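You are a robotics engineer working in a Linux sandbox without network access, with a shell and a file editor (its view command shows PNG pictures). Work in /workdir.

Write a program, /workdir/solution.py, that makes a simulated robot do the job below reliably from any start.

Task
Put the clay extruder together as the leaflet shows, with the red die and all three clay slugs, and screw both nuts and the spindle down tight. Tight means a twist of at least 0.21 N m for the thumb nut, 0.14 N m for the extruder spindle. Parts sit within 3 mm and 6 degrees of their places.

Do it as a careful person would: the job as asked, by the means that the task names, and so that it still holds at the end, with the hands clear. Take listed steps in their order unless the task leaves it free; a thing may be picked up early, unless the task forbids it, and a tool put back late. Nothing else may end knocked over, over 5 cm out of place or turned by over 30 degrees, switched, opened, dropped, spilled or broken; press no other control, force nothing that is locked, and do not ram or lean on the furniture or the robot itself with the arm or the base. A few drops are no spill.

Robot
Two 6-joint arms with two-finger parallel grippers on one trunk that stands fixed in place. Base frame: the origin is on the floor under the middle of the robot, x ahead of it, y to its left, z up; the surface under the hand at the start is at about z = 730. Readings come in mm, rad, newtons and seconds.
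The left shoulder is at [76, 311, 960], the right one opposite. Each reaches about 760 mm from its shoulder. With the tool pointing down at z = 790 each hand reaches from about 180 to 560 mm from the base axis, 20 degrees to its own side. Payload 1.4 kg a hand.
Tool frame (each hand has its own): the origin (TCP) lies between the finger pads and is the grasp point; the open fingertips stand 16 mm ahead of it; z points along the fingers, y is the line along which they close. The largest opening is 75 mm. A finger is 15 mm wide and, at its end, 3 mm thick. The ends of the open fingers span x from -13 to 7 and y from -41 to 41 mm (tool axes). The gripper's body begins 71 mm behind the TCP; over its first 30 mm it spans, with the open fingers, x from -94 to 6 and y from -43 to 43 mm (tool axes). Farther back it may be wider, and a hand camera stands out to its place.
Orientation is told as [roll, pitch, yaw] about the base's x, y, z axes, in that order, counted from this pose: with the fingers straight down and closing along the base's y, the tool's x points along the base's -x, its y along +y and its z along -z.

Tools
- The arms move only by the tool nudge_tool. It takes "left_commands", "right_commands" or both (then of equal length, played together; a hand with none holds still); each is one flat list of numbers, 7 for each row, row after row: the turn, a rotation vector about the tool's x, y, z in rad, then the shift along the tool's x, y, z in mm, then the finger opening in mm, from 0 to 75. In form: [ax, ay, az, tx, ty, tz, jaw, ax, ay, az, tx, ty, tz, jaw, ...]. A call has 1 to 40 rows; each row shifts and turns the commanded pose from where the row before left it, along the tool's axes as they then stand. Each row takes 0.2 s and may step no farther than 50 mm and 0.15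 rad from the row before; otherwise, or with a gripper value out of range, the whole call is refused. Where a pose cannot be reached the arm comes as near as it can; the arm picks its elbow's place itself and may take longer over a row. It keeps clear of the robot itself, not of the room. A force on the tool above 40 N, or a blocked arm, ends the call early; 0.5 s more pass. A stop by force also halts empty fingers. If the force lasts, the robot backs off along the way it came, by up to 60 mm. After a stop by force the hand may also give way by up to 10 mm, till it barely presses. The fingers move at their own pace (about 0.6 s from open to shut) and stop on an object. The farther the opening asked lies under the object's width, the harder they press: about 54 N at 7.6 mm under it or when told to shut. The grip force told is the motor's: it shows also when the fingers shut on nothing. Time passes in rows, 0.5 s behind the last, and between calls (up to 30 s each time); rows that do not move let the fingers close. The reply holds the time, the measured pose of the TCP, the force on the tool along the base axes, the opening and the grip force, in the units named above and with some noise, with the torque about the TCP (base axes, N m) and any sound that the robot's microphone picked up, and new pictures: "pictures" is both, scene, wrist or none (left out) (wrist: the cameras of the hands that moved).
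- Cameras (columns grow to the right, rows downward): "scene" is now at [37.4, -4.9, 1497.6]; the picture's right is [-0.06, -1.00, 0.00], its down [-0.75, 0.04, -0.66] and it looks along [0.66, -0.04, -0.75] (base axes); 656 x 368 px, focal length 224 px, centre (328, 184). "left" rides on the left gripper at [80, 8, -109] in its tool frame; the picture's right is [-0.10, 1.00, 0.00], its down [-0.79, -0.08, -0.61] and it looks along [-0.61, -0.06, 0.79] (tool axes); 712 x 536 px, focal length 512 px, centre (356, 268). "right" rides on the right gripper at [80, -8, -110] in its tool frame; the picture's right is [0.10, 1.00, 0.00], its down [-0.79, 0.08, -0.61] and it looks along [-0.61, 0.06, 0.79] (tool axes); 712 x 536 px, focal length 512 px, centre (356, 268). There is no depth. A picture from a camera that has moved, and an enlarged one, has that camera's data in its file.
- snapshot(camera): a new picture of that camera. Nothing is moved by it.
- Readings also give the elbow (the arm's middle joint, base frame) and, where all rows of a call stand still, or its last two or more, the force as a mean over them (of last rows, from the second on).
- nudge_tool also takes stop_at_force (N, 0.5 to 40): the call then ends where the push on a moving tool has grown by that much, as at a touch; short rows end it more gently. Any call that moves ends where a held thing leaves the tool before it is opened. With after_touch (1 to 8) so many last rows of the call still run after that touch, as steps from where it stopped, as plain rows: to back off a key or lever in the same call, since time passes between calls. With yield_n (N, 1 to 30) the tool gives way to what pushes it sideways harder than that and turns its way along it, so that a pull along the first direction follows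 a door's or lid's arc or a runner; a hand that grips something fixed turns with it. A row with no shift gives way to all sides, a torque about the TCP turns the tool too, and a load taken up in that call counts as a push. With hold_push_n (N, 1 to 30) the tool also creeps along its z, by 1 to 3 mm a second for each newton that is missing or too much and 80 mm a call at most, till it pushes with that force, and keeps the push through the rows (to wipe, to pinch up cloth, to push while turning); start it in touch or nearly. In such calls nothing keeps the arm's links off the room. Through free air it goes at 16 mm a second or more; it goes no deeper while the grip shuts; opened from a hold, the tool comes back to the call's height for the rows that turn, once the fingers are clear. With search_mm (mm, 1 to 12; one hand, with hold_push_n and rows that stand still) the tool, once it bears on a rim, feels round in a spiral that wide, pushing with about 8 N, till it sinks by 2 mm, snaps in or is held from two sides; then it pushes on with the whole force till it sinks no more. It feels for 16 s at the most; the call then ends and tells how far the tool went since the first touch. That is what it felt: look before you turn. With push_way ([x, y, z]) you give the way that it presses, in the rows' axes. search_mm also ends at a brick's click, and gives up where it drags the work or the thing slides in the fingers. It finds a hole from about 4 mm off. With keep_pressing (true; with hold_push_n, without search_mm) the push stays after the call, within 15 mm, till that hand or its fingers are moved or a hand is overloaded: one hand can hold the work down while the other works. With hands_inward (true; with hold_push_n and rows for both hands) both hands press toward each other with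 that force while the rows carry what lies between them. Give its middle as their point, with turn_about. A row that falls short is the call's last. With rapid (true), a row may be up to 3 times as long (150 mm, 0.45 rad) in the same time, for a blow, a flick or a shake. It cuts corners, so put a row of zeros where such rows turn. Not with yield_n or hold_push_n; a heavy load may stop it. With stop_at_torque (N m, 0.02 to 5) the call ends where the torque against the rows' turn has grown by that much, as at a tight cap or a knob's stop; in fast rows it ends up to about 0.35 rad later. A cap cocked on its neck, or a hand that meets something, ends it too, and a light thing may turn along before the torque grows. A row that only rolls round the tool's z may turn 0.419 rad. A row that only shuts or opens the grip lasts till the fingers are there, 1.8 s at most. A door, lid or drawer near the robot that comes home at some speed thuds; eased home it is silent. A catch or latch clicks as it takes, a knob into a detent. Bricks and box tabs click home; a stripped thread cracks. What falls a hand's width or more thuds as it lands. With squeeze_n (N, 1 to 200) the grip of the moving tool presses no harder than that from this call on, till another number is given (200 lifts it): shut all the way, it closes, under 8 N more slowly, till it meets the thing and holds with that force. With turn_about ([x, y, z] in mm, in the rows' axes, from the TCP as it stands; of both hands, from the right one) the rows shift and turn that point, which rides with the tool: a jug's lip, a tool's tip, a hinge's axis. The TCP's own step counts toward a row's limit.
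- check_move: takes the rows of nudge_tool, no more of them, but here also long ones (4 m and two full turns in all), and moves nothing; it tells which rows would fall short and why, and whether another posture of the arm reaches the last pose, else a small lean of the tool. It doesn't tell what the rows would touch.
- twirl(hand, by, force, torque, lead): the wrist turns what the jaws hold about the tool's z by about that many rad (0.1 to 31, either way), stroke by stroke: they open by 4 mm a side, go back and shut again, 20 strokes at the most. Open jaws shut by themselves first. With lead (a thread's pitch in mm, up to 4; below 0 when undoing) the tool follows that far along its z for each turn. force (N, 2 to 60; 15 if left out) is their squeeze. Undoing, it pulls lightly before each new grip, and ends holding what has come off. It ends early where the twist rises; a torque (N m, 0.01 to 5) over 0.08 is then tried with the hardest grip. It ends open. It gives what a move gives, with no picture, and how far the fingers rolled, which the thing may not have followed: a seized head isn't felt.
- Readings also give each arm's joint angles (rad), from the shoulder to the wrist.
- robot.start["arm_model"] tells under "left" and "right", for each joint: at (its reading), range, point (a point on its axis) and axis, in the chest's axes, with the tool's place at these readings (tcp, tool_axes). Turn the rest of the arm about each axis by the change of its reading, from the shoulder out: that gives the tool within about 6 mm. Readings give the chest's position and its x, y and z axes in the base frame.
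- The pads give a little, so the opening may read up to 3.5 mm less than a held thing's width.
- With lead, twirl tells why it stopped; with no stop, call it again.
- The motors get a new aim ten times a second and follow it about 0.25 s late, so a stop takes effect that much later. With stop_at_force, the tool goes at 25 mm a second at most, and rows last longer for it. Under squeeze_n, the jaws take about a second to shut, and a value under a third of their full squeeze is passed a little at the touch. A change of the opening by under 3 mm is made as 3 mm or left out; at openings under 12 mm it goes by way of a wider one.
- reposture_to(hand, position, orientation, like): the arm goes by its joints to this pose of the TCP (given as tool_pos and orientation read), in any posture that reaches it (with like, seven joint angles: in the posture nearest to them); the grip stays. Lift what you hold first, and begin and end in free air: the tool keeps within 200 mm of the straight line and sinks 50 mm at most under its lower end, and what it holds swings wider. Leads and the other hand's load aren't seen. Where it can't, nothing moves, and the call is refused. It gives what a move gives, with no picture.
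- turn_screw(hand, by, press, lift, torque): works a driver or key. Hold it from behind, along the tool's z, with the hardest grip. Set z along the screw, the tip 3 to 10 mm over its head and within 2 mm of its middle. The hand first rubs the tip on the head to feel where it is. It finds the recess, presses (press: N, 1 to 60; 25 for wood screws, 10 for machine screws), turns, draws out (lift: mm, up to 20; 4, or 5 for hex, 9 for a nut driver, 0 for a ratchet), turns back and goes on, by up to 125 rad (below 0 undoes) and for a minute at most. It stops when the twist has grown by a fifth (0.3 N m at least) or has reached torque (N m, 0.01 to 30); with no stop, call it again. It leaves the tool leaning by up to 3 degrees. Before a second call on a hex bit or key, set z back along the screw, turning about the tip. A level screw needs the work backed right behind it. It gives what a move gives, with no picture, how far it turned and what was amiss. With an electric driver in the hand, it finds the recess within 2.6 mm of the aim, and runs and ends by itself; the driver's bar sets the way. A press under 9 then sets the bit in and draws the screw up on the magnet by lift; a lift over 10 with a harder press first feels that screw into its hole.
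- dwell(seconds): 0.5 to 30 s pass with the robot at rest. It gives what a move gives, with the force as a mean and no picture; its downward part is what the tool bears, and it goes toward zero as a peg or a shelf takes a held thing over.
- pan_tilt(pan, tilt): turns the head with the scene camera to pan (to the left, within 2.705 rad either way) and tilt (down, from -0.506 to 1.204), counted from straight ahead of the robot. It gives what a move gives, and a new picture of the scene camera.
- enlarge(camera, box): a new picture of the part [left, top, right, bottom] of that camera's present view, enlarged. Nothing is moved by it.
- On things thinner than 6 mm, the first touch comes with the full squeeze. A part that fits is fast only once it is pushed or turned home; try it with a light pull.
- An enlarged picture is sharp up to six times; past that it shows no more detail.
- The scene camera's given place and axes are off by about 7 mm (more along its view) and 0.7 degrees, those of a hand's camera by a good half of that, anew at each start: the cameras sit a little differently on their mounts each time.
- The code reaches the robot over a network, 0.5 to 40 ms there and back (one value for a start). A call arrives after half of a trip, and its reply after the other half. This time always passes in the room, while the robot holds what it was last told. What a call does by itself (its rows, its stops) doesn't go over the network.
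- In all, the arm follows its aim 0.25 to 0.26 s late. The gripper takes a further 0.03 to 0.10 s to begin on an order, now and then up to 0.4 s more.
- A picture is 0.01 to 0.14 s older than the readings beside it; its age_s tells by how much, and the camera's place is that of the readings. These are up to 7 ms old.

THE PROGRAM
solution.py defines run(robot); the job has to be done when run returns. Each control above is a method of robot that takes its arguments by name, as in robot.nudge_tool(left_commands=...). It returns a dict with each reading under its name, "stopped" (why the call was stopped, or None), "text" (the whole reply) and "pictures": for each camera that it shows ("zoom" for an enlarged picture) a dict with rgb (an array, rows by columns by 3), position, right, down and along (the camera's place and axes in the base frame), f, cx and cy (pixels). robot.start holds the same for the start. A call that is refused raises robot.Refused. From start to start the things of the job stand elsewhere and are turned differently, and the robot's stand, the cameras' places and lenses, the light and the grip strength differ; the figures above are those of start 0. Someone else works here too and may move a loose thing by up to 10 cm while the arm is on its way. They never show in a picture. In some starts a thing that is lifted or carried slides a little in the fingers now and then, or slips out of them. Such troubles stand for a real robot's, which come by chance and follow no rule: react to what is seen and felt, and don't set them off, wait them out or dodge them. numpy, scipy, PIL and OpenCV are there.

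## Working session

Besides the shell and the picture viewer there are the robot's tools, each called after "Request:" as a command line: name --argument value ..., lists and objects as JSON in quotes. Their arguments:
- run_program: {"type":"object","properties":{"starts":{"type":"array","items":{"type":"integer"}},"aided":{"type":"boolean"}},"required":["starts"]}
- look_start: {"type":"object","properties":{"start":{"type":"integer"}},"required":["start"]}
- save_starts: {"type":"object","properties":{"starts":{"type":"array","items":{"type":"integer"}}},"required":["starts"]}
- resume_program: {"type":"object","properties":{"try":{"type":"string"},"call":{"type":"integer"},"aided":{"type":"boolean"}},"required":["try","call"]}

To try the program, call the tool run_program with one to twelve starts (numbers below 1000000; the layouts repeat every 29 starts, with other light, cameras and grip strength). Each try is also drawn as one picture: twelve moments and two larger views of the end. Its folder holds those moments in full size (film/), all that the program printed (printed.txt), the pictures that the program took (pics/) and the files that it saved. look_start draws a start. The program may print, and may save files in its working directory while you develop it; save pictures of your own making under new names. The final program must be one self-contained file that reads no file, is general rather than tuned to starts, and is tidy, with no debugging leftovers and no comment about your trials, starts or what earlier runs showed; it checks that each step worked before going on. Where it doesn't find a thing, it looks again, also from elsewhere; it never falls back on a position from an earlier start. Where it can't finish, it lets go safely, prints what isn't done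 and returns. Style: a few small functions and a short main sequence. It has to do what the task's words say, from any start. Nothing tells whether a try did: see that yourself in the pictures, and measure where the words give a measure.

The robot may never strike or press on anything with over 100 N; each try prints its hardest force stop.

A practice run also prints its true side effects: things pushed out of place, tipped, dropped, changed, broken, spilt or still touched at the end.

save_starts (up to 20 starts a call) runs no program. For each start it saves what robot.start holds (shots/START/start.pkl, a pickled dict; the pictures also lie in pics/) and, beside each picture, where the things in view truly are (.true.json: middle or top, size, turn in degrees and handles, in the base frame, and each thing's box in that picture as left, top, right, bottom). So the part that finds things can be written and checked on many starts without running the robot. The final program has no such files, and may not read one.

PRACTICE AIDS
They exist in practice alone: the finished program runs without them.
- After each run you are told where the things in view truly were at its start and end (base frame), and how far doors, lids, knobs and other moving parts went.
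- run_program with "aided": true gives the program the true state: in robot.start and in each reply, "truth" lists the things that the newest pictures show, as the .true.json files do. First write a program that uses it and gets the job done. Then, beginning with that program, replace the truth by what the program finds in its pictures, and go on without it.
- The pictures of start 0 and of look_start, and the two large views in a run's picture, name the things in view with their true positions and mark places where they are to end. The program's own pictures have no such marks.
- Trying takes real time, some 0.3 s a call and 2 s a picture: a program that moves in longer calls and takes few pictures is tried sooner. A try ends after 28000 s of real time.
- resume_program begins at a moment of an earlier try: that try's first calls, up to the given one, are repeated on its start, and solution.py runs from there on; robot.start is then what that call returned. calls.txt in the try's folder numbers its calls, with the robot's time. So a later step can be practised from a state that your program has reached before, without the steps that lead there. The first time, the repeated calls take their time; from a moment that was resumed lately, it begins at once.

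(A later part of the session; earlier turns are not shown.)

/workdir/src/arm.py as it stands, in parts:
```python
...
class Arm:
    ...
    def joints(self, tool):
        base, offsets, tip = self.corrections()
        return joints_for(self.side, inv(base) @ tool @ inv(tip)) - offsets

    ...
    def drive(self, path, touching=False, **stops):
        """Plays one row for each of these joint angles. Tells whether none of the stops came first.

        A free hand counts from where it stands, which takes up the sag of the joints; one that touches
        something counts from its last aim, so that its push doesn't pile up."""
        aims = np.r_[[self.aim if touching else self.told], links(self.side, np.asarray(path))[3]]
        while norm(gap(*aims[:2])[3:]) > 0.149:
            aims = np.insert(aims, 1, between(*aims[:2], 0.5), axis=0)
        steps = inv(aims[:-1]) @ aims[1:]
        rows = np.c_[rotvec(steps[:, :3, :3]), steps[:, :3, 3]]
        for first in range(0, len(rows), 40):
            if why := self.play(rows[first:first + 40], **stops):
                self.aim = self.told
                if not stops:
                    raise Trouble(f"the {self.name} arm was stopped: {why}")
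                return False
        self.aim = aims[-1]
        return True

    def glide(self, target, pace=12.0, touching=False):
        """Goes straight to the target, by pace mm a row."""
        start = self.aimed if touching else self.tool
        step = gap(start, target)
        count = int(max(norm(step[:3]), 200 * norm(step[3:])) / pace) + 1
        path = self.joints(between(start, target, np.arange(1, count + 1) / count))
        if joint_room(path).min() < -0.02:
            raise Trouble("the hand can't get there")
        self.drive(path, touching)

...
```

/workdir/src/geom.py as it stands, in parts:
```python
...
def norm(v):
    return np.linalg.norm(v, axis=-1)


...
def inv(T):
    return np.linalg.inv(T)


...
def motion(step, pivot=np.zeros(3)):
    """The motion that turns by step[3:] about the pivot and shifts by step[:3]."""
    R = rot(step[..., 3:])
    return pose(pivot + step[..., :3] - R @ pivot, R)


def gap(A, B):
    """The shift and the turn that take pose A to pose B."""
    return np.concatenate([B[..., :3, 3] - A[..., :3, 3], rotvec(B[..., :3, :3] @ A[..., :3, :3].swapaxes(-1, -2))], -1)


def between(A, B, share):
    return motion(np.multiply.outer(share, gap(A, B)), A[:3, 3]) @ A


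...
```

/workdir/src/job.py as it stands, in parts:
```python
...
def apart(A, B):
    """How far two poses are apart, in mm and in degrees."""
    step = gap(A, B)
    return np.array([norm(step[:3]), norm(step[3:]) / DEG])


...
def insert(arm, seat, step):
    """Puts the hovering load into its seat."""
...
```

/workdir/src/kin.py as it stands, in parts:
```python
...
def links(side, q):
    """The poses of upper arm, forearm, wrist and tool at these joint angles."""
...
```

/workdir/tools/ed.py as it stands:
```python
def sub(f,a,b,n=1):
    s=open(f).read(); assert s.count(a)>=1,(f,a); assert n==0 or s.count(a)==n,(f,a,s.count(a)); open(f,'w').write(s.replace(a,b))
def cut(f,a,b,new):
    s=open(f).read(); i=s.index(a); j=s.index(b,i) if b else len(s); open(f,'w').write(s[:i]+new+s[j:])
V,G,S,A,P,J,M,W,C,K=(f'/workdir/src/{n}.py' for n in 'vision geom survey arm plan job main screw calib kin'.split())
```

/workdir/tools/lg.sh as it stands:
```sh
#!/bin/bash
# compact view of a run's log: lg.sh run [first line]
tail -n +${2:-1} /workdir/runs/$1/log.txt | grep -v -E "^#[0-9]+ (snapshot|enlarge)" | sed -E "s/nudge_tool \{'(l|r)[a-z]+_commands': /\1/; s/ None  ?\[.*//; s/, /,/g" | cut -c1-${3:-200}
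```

```bash
cd /workdir; PYTHONPATH=tools python - <<'E'
from ed import *
sub(A,'''        aims = np.r_[[self.aim if touching else self.told], links(self.side, np.asarray(path))[3]]
        while norm(gap(*aims[:2])[3:]) > 0.149:
            aims = np.insert(aims, 1, between(*aims[:2], 0.5), axis=0)
        steps = inv(aims[:-1]) @ aims[1:]
''','''        aims = [self.aim if touching else self.told]
        for aim in links(self.side, np.asarray(path))[3]:
            aims += [*steps_to(aims[-1], aim, 49, 0.149)]
        steps = inv(aims[:-1]) @ aims[1:]
''')
sub(A,'''        start = self.aimed if touching else self.tool
        step = gap(start, target)
        count = int(max(norm(step[:3]), 200 * norm(step[3:])) / pace) + 1
        path = self.joints(between(start, target, np.arange(1, count + 1) / count))
''','''        path = self.joints(steps_to(self.aimed if touching else self.tool, target, pace, pace / 200))
''')
sub(G,'''def between(A, B, share):
    return motion(np.multiply.outer(share, gap(A, B)), A[:3, 3]) @ A
''','''def steps_to(A, B, shift, angle):
    """Poses on the straight way from A to B, at most this shift and this angle apart."""
    whole = gap(A, B)
    count = int(max(norm(whole[:3]) / shift, norm(whole[3:]) / angle)) + 1
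    return motion(np.outer(np.arange(1, count + 1) / count, whole), A[:3, 3]) @ A
''')
E
grep -n "between(" src/*.py dev/common.py; for r in 44 32 35; do n=$(grep -n "slid too far" runs/035_start$r/log.txt | head -1 | cut -d: -f1); echo == $r; tools/lg.sh 035_start$r $((n-48)) 190 | head -42; done
```

```text
== 44
  follow board 0.63 0.37 [ 0.06 -0.02]
  follow leaflet 0.36 0.19 [ 0.01 -0.06]
  follow holder 0.93 0.44 [-0.    0.01]
  follow green die 0.68 0.41 [-0.14  0.16]
  follow spindle 1.01 0.39 [-0.02  0.01]
  follow nut 0.8 0.45 [-0.05  0.02]
  follow stand 0.65 0.28 [ 0.01 -0.  ]
  seen nut [515.7 160.9 753.2] tilt 2 TRUE d[-0.3  0.9  2.2] tilt 0 shift [2.06 2.94 1.88] [4.27 1.83] moved []
#423 l4} t=505.0 [514.2,174.1,782.4] F[0.4,0.3,0.7] M[-0.03,-0.01,-0.05] o=44.6 g=0.1
#424 l4} t=506.4 [515.5,166.0,770.7] F[-1.3,-0.4,0.2] M[-0.03,-0.02,-0.01] o=44.6 g=0.0
#425 l1} t=507.1 [514.7,167.9,770.1] F[1.0,-0.4,-0.6] M[0.0,0.0,0.04] o=44.6 g=0.0
#426 l1} t=507.8 [514.6,166.9,770.0] F[1.4,-0.2,-0.5] M[-0.01,0.03,-0.01] o=44.6 g=0.0
#427 l1} t=508.5 [515.3,168.1,771.2] F[1.2,-0.3,-0.5] M[0.02,0.03,-0.01] o=44.6 g=0.0
  miss [-0.02 -0.51  0.07]
#428 l1,'squeeze_n': 30} t=509.8 [516.8,167.8,772.7] F[0.3,-0.6,0.3] M[-0.03,0.04,0.01] o=29.0 g=28.9
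#429 l6} t=511.6 [515.7,168.2,800.6] F[-0.3,0.3,-0.8] M[-0.04,-0.01,0.01] o=29.0 g=28.6
  load 0.67 [-1.09  0.03 -0.34 -0.01 -0.11 -0.  ]
  held nut [515.9 162.4 780.9] tilt 2 TRUE d[-0.1  1.4  1.9] tilt 0
CHECKPOINT taken 430 194
#431 l18} t=516.5 [417.9,175.5,994.2] F[-0.3,0.4,0.7] M[-0.03,0.02,0.01] o=29.0 g=29.0
  load 0.69 [ 0.02 -0.01 -0.07 -0.   -0.1  -0.  ]
  follow board 0.75 0.44 [-0.01  0.  ]
  follow leaflet 0.36 0.19 [-0.    0.01]
  follow holder 0.93 0.44 [-0.    0.01]
  follow green die 0.52 0.32 [ 0.22 -0.25]
  follow yellow die 1.0 0.63 [-0.02  0.06]
  follow spindle 1.01 0.39 [0.   0.01]
  follow nut 0.8 0.45 [-0.01  0.02]
  follow stand 0.63 0.26 [-0.03 -0.04]
#440 l5} t=519.9 [418.1,173.7,961.8] F[0.5,-0.2,0.0] M[0.04,-0.03,-0.03] o=29.0 g=29.1
  load 0.67 [-0.07 -0.02  0.06 -0.   -0.06 -0.  ]
  anchor left 0.8 [ 2.17  1.    0.13  0.03  0.38 -0.13] [0.08 0.1  0.26]
#442 r1} t=521.7 [269.3,-418.9,1001.2] F[0.0,0.7,0.0] M[-0.04,0.0,0.03] o=75.0 g=0.0
  watch 171 65 1.49 60 [-107.31 -247.47   29.28]
#443 r23} t=527.9 [353.0,56.1,963.2] F[-0.7,-1.3,0.0] M[0.0,-0.02,-0.02] o=75.0 g=0.0
  anchor right 0.79 [-0.02 -0.81 -0.39  0.34  0.11  0.38] [0.06 0.12 0.4 ]
  load2 0.61 [ 0.66 -0.1  -0.66  0.12  0.84  0.08] OFF [ 3.08 27.84  1.08] TRUE [-2.  -2.   9.1] yaw -11.0 tilt 2 stand ([420.0,115.0,834.0],-90.0,0)
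TROUBLE the nut has slid too far in the fingers
#445 l10,'stop_at_force': 30} t=532.4 [419.1,175.0,1000.3] F[0.3,0.7,-0.3] M[0.07,-0.02,-0.01] o=29.0 g=28.4
#446 r23} t=537.5 [275.5,-420.9,994.8] F[-0.7,-0.1,-0.6] M[0.0,-0.01,0.0] o=75.0 g=0.0
#447 l40} t=547.8 [430.9,-37.1,833.2] F[0.5,-1.2,-0.6] M[0.02,0.0,0.04] o=29.0 g=28.7
#448 l2} t=548.7 [444.7,-45.1,811.0] F[0.0,0.2,-0.7] M[-0.01,0.02,0.01] o=29.0 g=29.4
== 32
  follow board 0.54 0.32 [-0.01  0.06]
  follow holder 0.93 0.47 [-0.05 -0.01]
  follow spindle 0.96 0.47 [-0.04 -0.01]
#639 l4} t=863.0 [476.7,173.4,956.3] F[-0.2,-0.1,0.2] M[0.0,0.03,0.01] o=28.9 g=28.8
  load 0.65 [ 0.06 -0.02 -0.03 -0.01  0.04 -0.01]
  anchor left 0.8 [ 1.11  1.6   2.36 -0.09  0.02 -0.15] [0.09 0.16 0.33]
  watch 17 3 1.46 60 [ -49.52 -367.06    2.64]
#641 r19} t=868.5 [450.7,-59.4,953.7] F[-1.1,0.2,-0.3] M[-0.04,0.0,-0.02] o=74.9 g=0.2
  anchor right 0.82 [-0.57 -2.21 -0.03  0.04 -0.14  0.15] [0.07 0.12 0.53]
  load2 0.66 [ 0.02  0.    0.   -0.01  0.05 -0.01] OFF [ 2.28 25.61  0.21] TRUE [-1.   0.   7.1] yaw 148.0 tilt 1 stand ([470.0,115.0,834.0],-90.0,0)
#643 l11} t=872.5 [478.4,175.0,946.7] F[-8.2,-5.5,12.5] M[-0.16,0.06,-0.05] o=28.9 g=29.6
  lower [ 0.28 -0.03 16.06  2.02 -1.17 -0.46] [-8.2 -5.5 12.5]
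#644 l14} t=875.9 [479.1,179.1,944.3] F[-14.4,-10.4,22.8] M[-0.07,0.13,-0.23] o=28.9 g=29.0
  lower [ 0.6   4.58 13.27  4.34 -2.26 -0.29] [-14.4 -10.4  22.8]
  lower [ 0.6   4.58 13.27  4.34 -2.26 -0.29] [-14.4 -10.4  22.8]
  lower [ 0.6   4.58 13.27  4.34 -2.26 -0.29] [-14.4 -10.4  22.8]
#645 l1} t=876.6 [478.9,179.1,944.8] F[-12.6,-7.8,18.5] M[0.0,-0.02,-0.23] o=28.9 g=29.6
  load 0.69 [ 0.25  0.01 -0.45  0.   -0.    0.  ]
  anchor left 0.71 [ 1.14 -4.76 -0.76  1.1   1.02 -3.89] [0.13 0.28 0.4 ]
  watch 14 11 1.57 57 [ -85.3  -361.35   10.48]
#647 r3} t=878.9 [435.0,-52.7,962.9] F[1.4,0.7,0.1] M[-0.01,0.02,-0.01] o=74.9 g=0.1
  anchor right 0.52 [-12.31   3.14  -0.26  -0.16  -0.14   1.45] [0.11 0.18 0.67]
  load2 0.63 [ 0.51  0.19 -1.31 -0.02 -0.51 -0.02] OFF [12.71  0.08  3.52] TRUE [0.1 0.2 0.1] yaw 146.0 tilt 0 stand ([466.0,119.0,834.0],-95.0,0)
#649 l3} t=881.8 [478.9,179.6,945.3] F[-9.3,-6.9,14.2] M[0.01,-0.09,-0.11] o=29.0 g=29.6
  load 0.72 [ 0.1   0.09 -0.63  0.    0.09 -0.  ]
  anchor left 0.47 [ 1.08 -1.59  2.84  2.12  0.78 -2.53] [0.14 0.36 0.53]
  watch 26 0 1.63 74 [ -84.36 -360.99   10.32]
  anchor right 0.51 [-12.79   3.36   0.03  -0.01  -0.31   1.52] [0.11 0.17 0.67]
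  load2 0.57 [ 0.24  0.03 -0.17 -0.02  0.46 -0.02] OFF [ 9.38 -3.55  2.27] TRUE [0.1 0.2 0.1] yaw 146.0 tilt 0 stand ([466.0,119.0,834.0],-95.0,0)
#652 l4} t=885.9 [478.3,176.2,947.7] F[-2.1,4.0,0.4] M[-0.14,-0.29,-0.22] o=29.1 g=30.9
  load 0.69 [-0.31 -0.22 -0.25 -0.01  0.02 -0.  ]
  anchor left 0.56 [ 0.82 -2.52  3.    1.15  0.4  -3.23] [0.13 0.29 0.48]
  watch 19 0 1.63 81 [ -82.66 -355.88    8.47]
  anchor right 0.53 [-12.64   3.43   0.23  -0.02  -0.48   1.29] [0.11 0.17 0.67]
  load2 0.7 [-0.1  -0.01  0.1  -0.    0.01 -0.  ] OFF [ 4.92 22.88  2.57] TRUE [0.1 0.2 0.1] yaw 146.0 tilt 0 stand ([466.0,119.0,834.0],-95.0,0)
TROUBLE the nut has slid too far in the fingers
#655 l10,'stop_at_force': 30} t=891.1 [480.2,170.4,980.8] F[-0.7,-0.1,-1.4] M[0.01,-0.01,0.0] o=29.1 g=30.2
#656 r19} t=895.5 [268.6,-428.5,995.2] F[0.3,-0.3,0.5] M[-0.04,0.01,0.02] o=74.9 g=0.1
#657 l39} t=904.5 [433.5,264.1,800.3] F[-0.1,0.1,0.8] M[0.0,0.0,0.0] o=29.1 g=30.3
  load 0.71 [-0.27  0.05  0.29 -0.    0.05 -0.  ]
#659 l4} t=906.6 [437.1,266.4,773.3] F[0.0,-0.5,0.4] M[0.01,-0.03,-0.01] o=29.1 g=30.5
#660 l6} t=908.3 [436.6,262.9,758.2] F[-0.9,1.0,4.6] M[0.04,-0.04,-0.01] o=29.1 g=30.5
== 35
  close nut 0.36,0.72,2 0.26,0.60,12 0.26,0.61,4 0.31,0.67,11 0.34,0.69,3 0.24,0.58,10 0.30,0.66,13 0.15,0.51,147 0.28,0.63,11
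  follow board 0.43 0.24 [-0.34 -0.04]
  follow leaflet 0.6 0.21 [ 0.01 -0.  ]
  follow green die 1.0 0.64 [ 0.05 -0.04]
  follow yellow die 1.0 0.64 [-0.03  0.  ]
  seen nut [367.4 -15.2 754.8] tilt 2 TRUE d[-5.6  0.8  3.8] tilt 0 shift [-3.15  0.79  3.46] [4.92 1.52] moved []
#428 l4} t=514.9 [359.2,-35.6,778.2] F[0.3,-0.5,0.4] M[0.0,0.0,-0.02] o=42.6 g=0.0
#429 l4} t=516.2 [362.9,-29.1,768.9] F[-0.2,-2.2,-0.3] M[-0.01,0.0,0.0] o=42.6 g=0.1
#430 l1} t=516.9 [363.9,-31.7,767.8] F[-1.4,2.8,0.6] M[0.01,-0.05,0.0] o=42.6 g=0.1
#431 l1} t=517.6 [364.0,-31.1,767.7] F[1.1,-2.3,-0.3] M[0.0,-0.02,0.01] o=42.6 g=0.0
  miss [-0.16  0.4   0.31]
#432 l1,'squeeze_n': 30} t=518.8 [363.6,-30.8,767.2] F[-0.4,-0.5,0.7] M[-0.06,0.01,-0.01] o=28.9 g=29.9
#433 l6} t=520.5 [364.7,-30.1,797.4] F[1.3,-3.1,-1.4] M[-0.02,0.02,0.0] o=28.9 g=29.4
  load 0.71 [-0.07  0.16 -0.29  0.02 -0.29  0.01]
  held nut [368.4 -14.8 785.2] tilt 2 TRUE d[-4.6  0.2  4.2] tilt 0
CHECKPOINT taken 434 173
#435 l16} t=524.9 [448.3,72.2,987.7] F[-1.2,0.8,-1.2] M[-0.01,-0.03,-0.01] o=28.9 g=29.1
  load 0.72 [-0.02  0.06 -0.11  0.01 -0.28  0.01]
  follow board 0.47 0.28 [0.5  0.03]
  follow holder 0.93 0.42 [-0.01  0.02]
  follow spindle 0.99 0.39 [-0.03 -0.03]
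  follow nut 0.8 0.47 [-0.04 -0.06]
#444 l4} t=528.0 [450.1,71.0,957.4] F[0.7,-0.2,0.3] M[-0.02,0.01,0.01] o=28.9 g=30.1
  load 0.69 [ 0.06 -0.01 -0.18  0.01 -0.32  0.  ]
  anchor left 0.78 [-1.05  1.15  0.7  -0.65  0.4  -0.01] [0.08 0.1  0.25]
#446 r1} t=529.7 [269.3,-426.3,996.1] F[0.8,-0.7,-0.2] M[0.02,-0.02,-0.03] o=74.9 g=0.0
  watch 22 1 1.48 60 [ -91.39 -335.09    1.69]
#447 r19} t=534.3 [407.8,-123.1,968.2] F[1.0,-0.3,-0.1] M[0.0,0.03,0.04] o=74.9 g=0.2
  anchor right 0.77 [-0.98  0.41  0.14  0.02 -0.05  0.11] [0.05 0.07 0.76]
  load2 0.71 [ 0.33  0.2  -0.57  0.02 -0.27  0.01] OFF [ 4.15 28.55  0.11] TRUE [ 1.8 -0.1  8.1] yaw 31.0 tilt 2 stand ([510.0,89.0,834.0],5.0,0)
TROUBLE the nut has slid too far in the fingers
#449 l10,'stop_at_force': 30} t=538.3 [450.4,69.9,996.4] F[-0.8,2.5,-1.6] M[-0.02,0.01,-0.04] o=28.9 g=29.6
#450 r19} t=542.6 [271.7,-425.1,992.8] F[-0.8,-0.1,-0.5] M[-0.03,-0.01,0.02] o=74.9 g=0.0
#451 l38} t=551.6 [454.2,242.9,809.2] F[-1.2,0.4,-0.3] M[0.03,0.0,0.0] o=28.9 g=30.0
  load 0.73 [-0.14  0.01  0.06  0.01 -0.23  0.  ]
#453 l4} t=553.7 [454.0,240.9,776.7] F[-0.8,-0.5,0.3] M[0.05,-0.03,0.0] o=28.9 g=29.4
#454 l6} t=555.4 [455.7,237.9,763.9] F[-0.3,1.0,4.4] M[0.07,0.0,-0.02] o=28.9 g=29.6
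#455 l1} t=556.6 [455.7,238.3,763.6] F[-1.1,0.5,1.1] M[-0.02,0.01,0.01] o=35.0 g=0.0
#456 l6} t=558.3 [457.3,253.4,786.5] F[0.1,-0.5,-0.1] M[0.0,0.0,-0.01] o=35.0 g=0.0
#457 l13} t=561.5 [270.1,433.1,997.9] F[0.3,0.8,-1.5] M[-0.02,0.0,0.01] o=35.0 g=0.2
  follow board 0.9 0.52 [-0.16 -0.03]
  follow leaflet 0.6 0.21 [ 0.01 -0.06]
```

```bash
cd /workdir; sed -n 110,290p src/geom.py; grep -h "load2" runs/035_start44/log.txt | tail -12 | cut -c1-200
```

```text
            inside = self.bore - np.hypot(x - at, y)
            d = np.maximum(d, np.maximum(inside, (inside + self.mouth + above) * 0.7071))
        return d

    def ring(self, half, at, inset, z):
        if np.ndim(half):
            corners = (half - inset) * [[1, 1], [-1, 1], [-1, -1], [1, -1]]
        else:
            a = np.linspace(0, 2 * np.pi, 48 if half > 9 else 24, endpoint=False)[:, None]
            corners = (half - inset - self.flutes * np.sin(3 * a) ** 2) * np.c_[np.cos(a), np.sin(a)]
        return np.insert(corners + [self.x + at, 0], 2, z, axis=1)

    def edges(self):
        """For each edge: its two ends and the normals of the two faces that meet there."""
        under, over = self.bevel
        walls = [(self.half, 0, 1, [(under, self.low), (0, self.low + under), (0, self.high - over), (over, self.high)])]
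        walls += [(self.bore, at, -1, [(-self.mouth, self.high), (0, self.high - self.mouth), (0, self.low)]) for at in self.bores_at]
        rows = []
        for half, at, way, profile in walls:
            rings = np.array([self.ring(half, at, inset, z) for inset, z in dict.fromkeys(profile)])
            after = np.roll(rings, -1, axis=1)
            faces = unit(np.cross(after[:-1] - rings[:-1], rings[1:] - rings[:-1]))
            lid = np.broadcast_to(way * Z, rings[:1].shape)
            rows.append(np.stack([rings, after, np.r_[-lid, faces], np.r_[faces, lid]], 2))
            if way > 0:
                rows.append(np.stack([rings[:-1], rings[1:], np.roll(faces, 1, axis=1), faces], 2))
        return np.concatenate([r.reshape(-1, 4, 3) for r in rows])


class Hull:
    """The convex solid round some corner points."""

    def __init__(self, corners):
        self.hull = ConvexHull(corners)
        self.planes = np.unique(self.hull.equations.round(5), axis=0)

    def distance(self, p):
        return (p @ self.planes[:, :3].T + self.planes[:, 3]).max(-1)

    def edges(self):
        h = self.hull
        return np.array([[*h.points[np.delete(h.simplices[i], k)], h.equations[i, :3], h.equations[j, :3]]
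                         for i, around in enumerate(h.neighbors) for k, j in enumerate(around)
                         if i < j and h.equations[i, :3] @ h.equations[j, :3] < 0.9999])


class Shape:
    """Solids joined into one body, with sample points along its edges."""

    def __init__(self, *solids, spacing=3.0, shaded=0.0):
        """Edges lower than shaded drown in the shadow of a body that stands on something."""
        self.solids, self.shaded = solids, shaded
        edges = np.concatenate([s.edges() for s in solids])
        length = norm(edges[:, 1] - edges[:, 0])
        count = np.maximum(np.round(length / spacing).astype(int), 1)
        along = np.concatenate([(np.arange(n) + 0.5) / n for n in count])[:, None]
        a, b, face1, face2 = np.repeat(edges, count, axis=0).transpose(1, 0, 2)
        points = a + along * (b - a)
        bare = np.minimum(self.distance(points + 0.4 * face1 - 0.1 * face2),
                          self.distance(points + 0.4 * face2 - 0.1 * face1)) > 0
        self.points, self.tangents, self.face1, self.face2, self.lengths = (
            v[bare] for v in (points, unit(b - a), face1, face2, np.repeat(length / count, count)))
        self.bend = np.arccos(np.clip((self.face1 * self.face2).sum(1), -1, 1))
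        self.middle = (points.min(0) + points.max(0)) / 2
        self.radius = norm(points - self.middle).max()
        self.spacing = spacing

    def balls(self):
        """Centres and radii of balls that fill the body out to its edges."""
        step = 2 * self.spacing
        rim = self.points[np.unique(np.round(self.points / step), axis=0, return_index=True)[1]]
        grid = np.stack(np.meshgrid(*map(np.arange, self.points.min(0), self.points.max(0), [step / 2] * 3)), -1).reshape(-1, 3)
        depth = -self.distance(grid)
        inner, free = [], depth > 0
        while free.any():
            inner.append(np.argmax(depth * free))
            free &= norm(grid - grid[inner[-1]]) > max(0.8 * depth[inner[-1]], step)
        return np.r_[rim, grid[inner]], np.r_[np.zeros(len(rim)), depth[inner]]

    def distance(self, p):
        return np.min([s.distance(p) for s in self.solids], axis=0)

    def hides(self, points, eye, depth=0.15):
        """Which points lie behind this body, less a skin of that depth, as seen from the eye (all in its own axes)."""
        ray = unit(eye - points)
        nearest = ((self.middle - points) * ray).sum(1)
        miss = norm(points + nearest[:, None] * ray - self.middle)
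        radius = self.radius - depth
        t, end = np.maximum(nearest - radius, 0), np.minimum(nearest + radius, norm(eye - points) - 20)
        hidden = np.zeros(len(points), bool)
        live = np.flatnonzero((miss < radius) & (t < end))
        while len(live):
            d = self.distance(points[live] + t[live, None] * ray[live])
            hidden[live] = d < -depth
            t[live] += np.maximum(d, 1.0)
            live = live[~hidden[live] & (t[live] < end[live])]
        return hidden


class Thing:
    """A shape at a pose."""

    def __init__(self, kind, T, shape=None, resting=True):
        self.kind, self.pose, self.shape, self.resting = kind, T, shape or SHAPES[kind], resting

    def at(self, T):
        return Thing(self.kind, T, self.shape, self.resting)

    def in_the_air(self):
        return Thing(self.kind, self.pose, self.shape, False)

    @property
    def middle(self):
        return apply(self.pose, self.shape.middle)

    @property
    def points(self):
        return apply(self.pose, self.shape.points)

    def distance(self, points):
        return self.shape.distance(apply(inv(self.pose), points))

    def hides(self, points, eye, depth=0.15):
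        back = inv(self.pose)
        return self.shape.hides(apply(back, points), apply(back, eye), depth)


# ---------------------------------------------------------------- the parts and the robot's hand

TABLE_Z = 730.0
PLATE = 12.0  # the thickness of the board and of the stand's foot
POST_X = 56.0


def stand_half(side):
    x = side * POST_X
    return [Solid((27, 31), 12, 55.7, x), Solid((16, 25.8), 45.7, 55.7, side * 38), Solid(15, 55.7, 160, x),
            Solid(7.8, 160, 182, x), Solid(6.7, 182, 184, x, bevel=(0, 0.7))]


SHAPES = {
    "board": Shape(Solid((660, 220), 0, PLATE), spacing=8, shaded=1),
    "table": Shape(Solid((900, 1600), -30, 0), spacing=200),
    "clutter": Shape(Solid((700, 1200), 0, 200), spacing=200),
    "wall": Shape(Solid((2000, 200), 0, 1500), spacing=1000),
    "leaflet": Shape(Hull([(x, y, z) for x, z in ((0, 0), (186, 265), (193, 0)) for y in (-211, 211)]),
                     Hull([(0.7 * z + x, y, z) for x in (-1, 1) for y in (-155, -51) for z in (9, 63)]), spacing=12),
    "holder": Shape(Solid(44, 0, 34, bore=13.5, mouth=1.5), shaded=1),
    "stand": Shape(Solid((155.6, 103.4), 0, PLATE), Solid(70, 45, 53, bore=33.8), Solid(70, 53, 57, bore=47, mouth=1),
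                   *stand_half(-1), *stand_half(1), shaded=3),
    "die": Shape(Solid(46, 0, 14, bevel=(1.2, 1.2)), shaded=2),
    "barrel": Shape(Solid(55, 0, 10, bore=47), Solid(55, 10, 84, bore=40, mouth=1.9), shaded=2),
    "slug": Shape(Solid(38, 0, 22, bevel=(1.1, 1.1)), shaded=2),
    "piston": Shape(Solid(39, 0, 10, bevel=(1.4, 1)), Solid(22, 10, 23, bevel=(0, 1)), shaded=1.5),
    "yoke": Shape(Solid((144, 29.8), 0.2, 13.9, bore=9.3, bores_at=(-POST_X, POST_X)),
                  Solid(26, 13.9, 20, bore=13.2, mouth=1.2), shaded=1),
    "nut": Shape(Solid(18.6, 0, 4.7), Solid(30, 4.7, 18.7, bevel=(0.9, 1.8)), shaded=4),
    "spindle": Shape(Solid(9.6, 0, 17.3, bevel=(1, 0)), Solid(10.9, 17.3, 85.5), Solid(45.7, 85.5, 101, bevel=(0.7, 3), flutes=2.75)),
}
SHAPES["green die"] = SHAPES["yellow die"] = SHAPES["die"]

FINGER_SECTIONS = [(15.5, -6.5, 3), (-12.6, -28.5, 7.4), (-36, -52, 17), (-45, -68, 21), (-51, -88, 24), (-60, -88, 24)]  # z, far x, thickness


def finger(side):
    return Shape(*(Hull([(x, side * y, z) for z, far, thick in pair for x in (far, 7.2) for y in (0, thick)])
                   for pair in zip(FINGER_SECTIONS, FINGER_SECTIONS[1:])), spacing=5)


FINGERS = {side: finger(side) for side in (-1, 1)}
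PALM = Shape(Solid((101, 86), -88, -62, -43.5), Solid((24, 30), -108, -88, -82), Solid(60, -170, -88, -44), spacing=6)
CAMERA = Shape(Hull(apply(turn(Y, -38 * DEG, (86, 0, -117)), list(itertools.product((-10, 10), (-19, 19), (-10, 10))))),
               Solid((90, 26), -122, -112, 30), spacing=4)
  load2 0.93 [-0.02  0.02  0.06 -0.02  0.04 -0.06] OFF [ 0.81 28.28  0.1 ] TRUE [ 0.   1.  27.9] yaw -90.0 tilt 0 stand ([420.0, 115.0, 834.0], -90.0, 0)
  load2 0.87 [ 0.02  0.35  0.07 -0.29  0.09 -0.18] OFF [0.65 0.27 0.34] TRUE [ 0.   0.  -0.1] yaw -90.0 tilt 0 stand ([420.0, 115.0, 834.0], -90.0, 0)
  load2 0.61 [ 0.66 -0.1  -0.66  0.12  0.84  0.08] OFF [ 3.08 27.84  1.08] TRUE [-2.  -2.   9.1] yaw -11.0 tilt 2 stand ([420.0, 115.0, 834.0], -90.0, 0)
  load2 0.67 [-0.07  0.07  0.7   0.1   1.6  -0.13] OFF [3.92 9.24 1.89] TRUE [1.  3.  9.1] yaw 120.0 tilt 0 stand ([420.0, 115.0, 834.0], -90.0, 0)
  load2 0.87 [-0.04  0.03  0.15  0.06  0.11 -0.06] OFF [2.   5.73 1.1 ] TRUE [-1.  -0.   6.1] yaw 120.0 tilt 1 stand ([420.0, 115.0, 834.0], -90.0, 0)
  load2 0.87 [-0.09  0.03  0.14 -0.07 -0.01  0.07] OFF [ 0.38 -0.02  0.29] TRUE [ 0.  -0.   0.1] yaw 120.0 tilt 0 stand ([420.0, 115.0, 834.0], -90.0, 0)
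  load2 0.54 [-0.07  0.21 -0.15 -0.05 -1.   -0.02] OFF [2.78 9.13 2.45] TRUE [-2.   1.   7.1] yaw -48.0 tilt 8 stand ([420.0, 115.0, 834.0], -90.0, 0)
  load2 0.6 [-1.12  0.32  2.24 -0.21 -3.01 -0.09] OFF [1.14 6.76 2.01] TRUE [ 1.  -1.   7.1] yaw -48.0 tilt 7 stand ([420.0, 115.0, 834.0], -90.0, 0)
  load2 0.61 [ 0.04  0.03 -0.18 -0.16 -0.3  -0.07] OFF [ 0.7  11.52  2.37] TRUE [ 1.   1.  10.1] yaw -49.0 tilt 7 stand ([420.0, 115.0, 834.0], -90.0, 0)
  load2 0.78 [-0.29 -0.13  0.34 -0.01 -0.5  -0.01] OFF [0.27 0.31 0.97] TRUE [ 0.  -0.   0.1] yaw -49.0 tilt 0 stand ([420.0, 115.0, 834.0], -90.0, 0)
  load2 0.73 [-1.39  0.77  2.06 -0.01  0.29  0.36] OFF [ 2.55 21.23  0.46] TRUE [ 1.   2.  20.5] yaw -94.0 tilt 1 stand ([420.0, 115.0, 834.0], -90.0, 0)
  load2 0.8 [-1.15  1.32  1.04 -0.03  0.59  0.27] OFF [0.2  0.17 0.53] TRUE [ 1.   0.  -0.5] yaw -94.0 tilt 0 stand ([420.0, 115.0, 834.0], -90.0, 0)
```

```bash
cd /workdir; grep -n "def twin" -A16 src/*.py; cat src/vision.py
```

```text
src/survey.py:257:def twin(kind, goal, like):
src/survey.py-258-    """The goal, turned about its axis as far as a thing of this kind doesn't mind, to be nearest the given pose."""
src/survey.py-259-    T = inv(goal) @ like
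src/survey.py-260-    return goal @ turn(Z, np.pi * (T[0, 0] < 0) if kind in ("yoke", "stand") else np.arctan2(T[1, 0] - T[0, 1], T[0, 0] + T[1, 1]))
src/survey.py-261-
src/survey.py-262-
src/survey.py-263-def update(world, known=()):
src/survey.py-264-    """Brings the world up to date with what the head sees. Gives the cells that it saw bare."""
src/survey.py-265-    x, y, _ = (520, 0, 0) if missing(world, "board") else world.one("board").middle
src/survey.py-266-    view = world.head.mosaic(np.array(list(itertools.product((x - 230, x + 290), (y - 520, y + 520), (TABLE_Z, TABLE_Z + 70)))))
src/survey.py-267-    world.things = [t for t in world.things if t.kind != "clutter"]
src/survey.py-268-    search = Search(world, view)
src/survey.py-269-    if missing(world, "board") or not search.follow([world.one("board")]):
src/survey.py-270-        search.find_board()
src/survey.py-271-    loose = [t for t in standing(world.things) if t.kind != "stand" and t.resting and not perched(t) and t not in known]
src/survey.py-272-    for thing in loose:
src/survey.py-273-        if not search.follow([thing]):
from geom import *


# ---------------------------------------------------------------- fitting shapes to pictures

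OPPONENTS = np.array([[1 / 3, 1.6, -1], [1 / 3, 0, 2], [1 / 3, -1.6, -1]], np.float32)  # RGB to light, red-blue, green-purple
Fit = collections.namedtuple("Fit", "move score firmness length")


class Sight:
    """A camera with the lens of a picture, at a pose. The robot's parts block its view, with a berth in mm."""

    def __init__(self, picture, T, blockers, berth=0.1):
        self.f, self.centre = picture["f"], np.array([picture["cx"], picture["cy"]]) - 0.5
        self.size, self.pose, self.blockers, self.berth = np.array(picture["rgb"].shape[1::-1]), T, blockers, berth

    @property
    def eye(self):
        return self.pose[:3, 3]

    def project(self, points):
        q = apply(inv(self.pose), points)
        return self.f * q[..., :2] / np.maximum(q[..., 2:], 1) + self.centre

    def frames(self, points, border=3):
        pixels = self.project(points)
        return ((pixels >= border) & (pixels < self.size - border)).all(-1)

    def shows(self, points, things=(), depth=0.15):
        """Which points are in the picture, and neither behind the things nor behind the robot."""
        seen = self.frames(points)
        for thing, skin in [(t, depth) for t in things] + [(t, -self.berth) for t in self.blockers]:
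            seen[seen] = ~thing.hides(points[seen], self.eye, skin)
        return seen

    def box(self, points, margin):
        """The part of the picture that holds the points, with a margin in mm."""
        pixels, margin = self.project(points), margin * self.f / norm(points.mean(0) - self.eye)
        low = np.clip(pixels.min(0) - margin, 0, self.size - 40)
        return [int(v) for v in (*low, *np.clip(pixels.max(0) + margin, low + 40, self.size))]

    def move(self, by):
        self.pose, self.blockers = by @ self.pose, [t.at(by @ t.pose) for t in self.blockers]


class View(Sight):
    """A picture, with the head or arm that took it and how that stood."""

    def __init__(self, picture, owner, stance, blockers):
        super().__init__(picture, owner.camera_at(stance, owner.errors), blockers, owner.BERTH)
        self.owner, self.stance, self.edge_maps = owner, stance, {}
        self.smooth = cv2.GaussianBlur(picture["rgb"].astype(np.float32) + 14, (0, 0), 0.8)
        self.colours = np.log(self.smooth) @ OPPONENTS

    def edges_at(self, pixels, blur):
        """The edge strength (0 to 1) at these pixels, as vectors at twice the angle of the edges' normals."""
        step = 1 + (blur >= 4)
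        if blur not in self.edge_maps:
            field, power = 0, 0.001
            for channel in range(3):
                image = cv2.GaussianBlur(self.colours[..., channel], (0, 0), 0.5 * blur)[::step, ::step]
                slope = (cv2.Sobel(image, -1, 1, 0) + 1j * cv2.Sobel(image, -1, 0, 1)) * (0.09 * blur / step)
                field += slope ** 2
                power += abs(slope) ** 2
            self.edge_maps[blur] = cv2.GaussianBlur((field / power)[..., None].view(np.float32), (0, 0), 0.6 * blur / step)
        return lookup(self.edge_maps[blur], pixels / step)


def told_pose(picture):
    return pose(picture["position"], rot(rotvec(np.c_[picture["right"], picture["down"], picture["along"]])))


def exposed_like(image, sample):
    """The image, made as bright as a smaller picture of the same things."""
    return image * np.median((sample + 1.0) / (cv2.resize(image, sample.shape[1::-1], interpolation=cv2.INTER_AREA) + 1.0)).astype(np.float32)


def lookup(image, pixels, border=cv2.BORDER_CONSTANT):
    return cv2.remap(image, pixels.astype(np.float32), None, cv2.INTER_LINEAR, borderMode=border)


def outline(thing, eye, bevels=0.0):
    """The edges of a thing that face the eye: points, directions and weights. Blunt creases get the weight bevels."""
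    shape, T = thing.shape, thing.pose
    sight = apply(inv(T), eye) - shape.points
    front1, front2 = (sight * shape.face1).sum(1) > 0, (sight * shape.face2).sum(1) > 0
    weights = shape.lengths * np.where(front1 != front2, 1.0, front1 * np.select([shape.bend > 70 * DEG, shape.bend > 40 * DEG], [0.4, bevels]))
    if thing.resting:
        weights = weights * np.where(shape.points[:, 2] < shape.shaded, 0.1, 1.0)
    i = np.flatnonzero(weights)
    return apply(T, shape.points[i]), shape.tangents[i] @ T[:3, :3].T, weights[i]


def visible_edges(view, things, others, bevels=0.0):
    points, tangents, weights = (np.concatenate(v) for v in zip(*(outline(t, view.eye, bevels) for t in things)))
    seen = view.shows(points, [*things, *others])
    return points[seen], tangents[seen], weights[seen]


def edge_normals(view, points, tangents):
    along = unit(view.project(points + 0.5 * tangents) - view.project(points))
    return np.stack([-along[..., 1], along[..., 0]], -1)


def edge_support(view, pixels, normals, blur):
    """For stacks of edge points: how strong an edge of the right direction the picture has at each."""
    doubled = np.stack([normals[..., 0] ** 2 - normals[..., 1] ** 2, 2 * normals[..., 0] * normals[..., 1]], -1)
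    return (view.edges_at(pixels, blur) * doubled).sum(-1)


def nearest_edges(view, points, normals, reach):
    """How far along its normal each point's best edge lies (pixels), and how clear that edge is (0 to 1)."""
    steps = np.arange(-reach - 1, reach + 1.01, 0.5)
    across = view.project(points)[:, None] + steps[:, None] * normals[:, None]
    along = normals[:, None, ::-1] * [1.5, -1.5]
    profile = sum(lookup(view.smooth, across + k * along, cv2.BORDER_REPLICATE) for k in (-1, 0, 1)) / 3
    rise = profile[:, 2:] - profile[:, :-2]
    contrast, slope = norm(rise / profile[:, 1:-1] @ OPPONENTS), norm(rise @ OPPONENTS)
    before, here, after = slope[:, :-2], slope[:, 1:-1], slope[:, 2:]
    merit = ((here >= before) & (here >= after)) * np.sqrt(contrast[:, 1:-1]) * np.exp(-(steps[2:-2] / reach) ** 2)
    best = np.arange(len(points)), merit.argmax(1)
    fine = 0.25 * (before - after)[best] / np.minimum((before - 2 * here + after)[best], -1e-6)
    return steps[2:-2][best[1]] + np.clip(fine, -0.25, 0.25), np.minimum(contrast[:, 1:-1][best] / 0.05, 1) * (merit[best] > 0)


def rough_guesses(edges, spread, pivot, count=3):
    """A random search for the motions (in units of the spread) that best lay the edges on the pictures."""
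    rng, samples, sways = np.random.default_rng(0), [], []
    for view, (points, tangents, weights) in edges:
        i = rng.choice(len(points), 160, p=weights / weights.sum())
        normals = edge_normals(view, points[i], tangents[i])
        samples.append((view, points[i], normals, np.sqrt(weights.sum())))
        sways.append(edge_slopes(view, points[i], normals, pivot) @ spread)
    sways = np.concatenate(sways)
    stiffness = sways.T @ sways / len(sways)
    guesses = rng.normal(size=(4000, 6)) * 1.2
    for blur in [b for b in (10, 6, 6, 4, 4, 2.5, 2.5) if b < 3 + np.sqrt(np.trace(stiffness))]:
        moves = motion(guesses @ spread.T, pivot)
        merit = sum(share * edge_support(view, view.project(apply(moves, points)), normals, blur).mean(1)
                    for view, points, normals, share in samples) / sum(s[3] for s in samples)
        ranked = guesses[np.argsort(0.004 * (guesses ** 2).sum(1) - merit)[:400]]
        best = []
        while len(ranked) and len(best) < 25:
            best.append(ranked[0])
            ranked = ranked[(((ranked - ranked[0]) @ stiffness) * (ranked - ranked[0])).sum(1) > (0.4 * blur) ** 2]
        scatter = np.linalg.cholesky(np.linalg.inv(stiffness / (0.3 * blur) ** 2 + 4 * np.eye(6)))
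        guesses = np.r_[best, np.repeat(best, 40, axis=0) + rng.normal(size=(40 * len(best), 6)) @ scatter.T]
    return best[:count]


def edge_slopes(view, points, normals, pivot):
    """Pixels that each edge point moves along its normal, for each mm and rad of a motion."""
    q = apply(inv(view.pose), points)
    slope = np.c_[normals, -(normals * q[:, :2]).sum(1) / q[:, 2]] * view.f / q[:, 2:] @ view.pose[:3, :3].T
    return np.c_[slope, np.cross(points - pivot, slope)]


def polish(edges, spread, pivot, guess, reaches):
    """Robust least squares on the edges near a guess: the better guess, the share of edges that fit, their firmness."""
    for reach in reaches:
        move, rows = motion(spread @ guess, pivot), []
        for view, (points, tangents, weights) in edges:
            points = apply(move, points)
            normals = edge_normals(view, points, tangents @ move[:3, :3].T)
            noise = np.hypot(0.45, 0.2 * view.f / norm(points - view.eye))
            offsets, clear = nearest_edges(view, points, normals, np.ceil(reach * noise.mean()))
            rows.append((edge_slopes(view, points, normals, pivot) / noise[:, None], offsets / noise, clear, weights))
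        plain, offsets, clear, weights = (np.concatenate(v) for v in zip(*rows))
        slopes, step = plain @ spread, np.zeros(6)
        for _ in range(4):
            trust = weights / 10 * clear / (1 + ((offsets - slopes @ step) / (0.4 * reach)) ** 2) ** 2
            step = np.linalg.solve(slopes.T @ (slopes * trust[:, None]) + np.eye(6), slopes.T @ (trust * offsets) - guess)
        guess = guess + step
    score = np.average(clear * np.exp(-0.25 * (offsets - slopes @ step) ** 2), weights=weights)
    return guess, score, plain.T @ (plain * trust[:, None])


def fit(views, things, spread, others=(), pivot=None, edges_of=visible_edges, guessing=True):
    """Finds the motion that lays the things' edges on the pictures. The spread's six columns are likely motions."""
    pivot = things[0].middle if pivot is None else pivot

    def edges_at(guess):
        move = motion(spread @ guess, pivot)
        found = [(v, edges_of(v, [t.at(move @ t.pose) for t in things], others)) for v in views]
        return [(v, (apply(inv(move), p), d @ move[:3, :3], w)) for v, (p, d, w) in found if w.sum() > 15]

    edges = edges_at(np.zeros(6))
    if not edges:
        return Fit(np.eye(4), 0.0, np.zeros((6, 6)), 0.0)
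    tries = [polish(edges, spread, pivot, guess, (6, 4)) for guess in [np.zeros(6)] + (rough_guesses(edges, spread, pivot) if guessing else [])]
    guess = max(tries, key=lambda t: t[1] - 0.004 * t[0] @ t[0])[0]
    edges = edges_at(guess) or edges
    guess, score, firmness = polish(edges, spread, pivot, guess, (5, 4, 3, 3))
    return Fit(motion(spread @ guess, pivot), score, firmness, sum(weights.sum() for _, (*_, weights) in edges))


def spread_of(shift, turn, axes=np.eye(3)):
    """A spread from mm along and degrees about the given axes."""
    return np.kron(np.eye(2), axes) * np.r_[np.broadcast_to(shift, 3), np.broadcast_to(turn, 3) * DEG]
```

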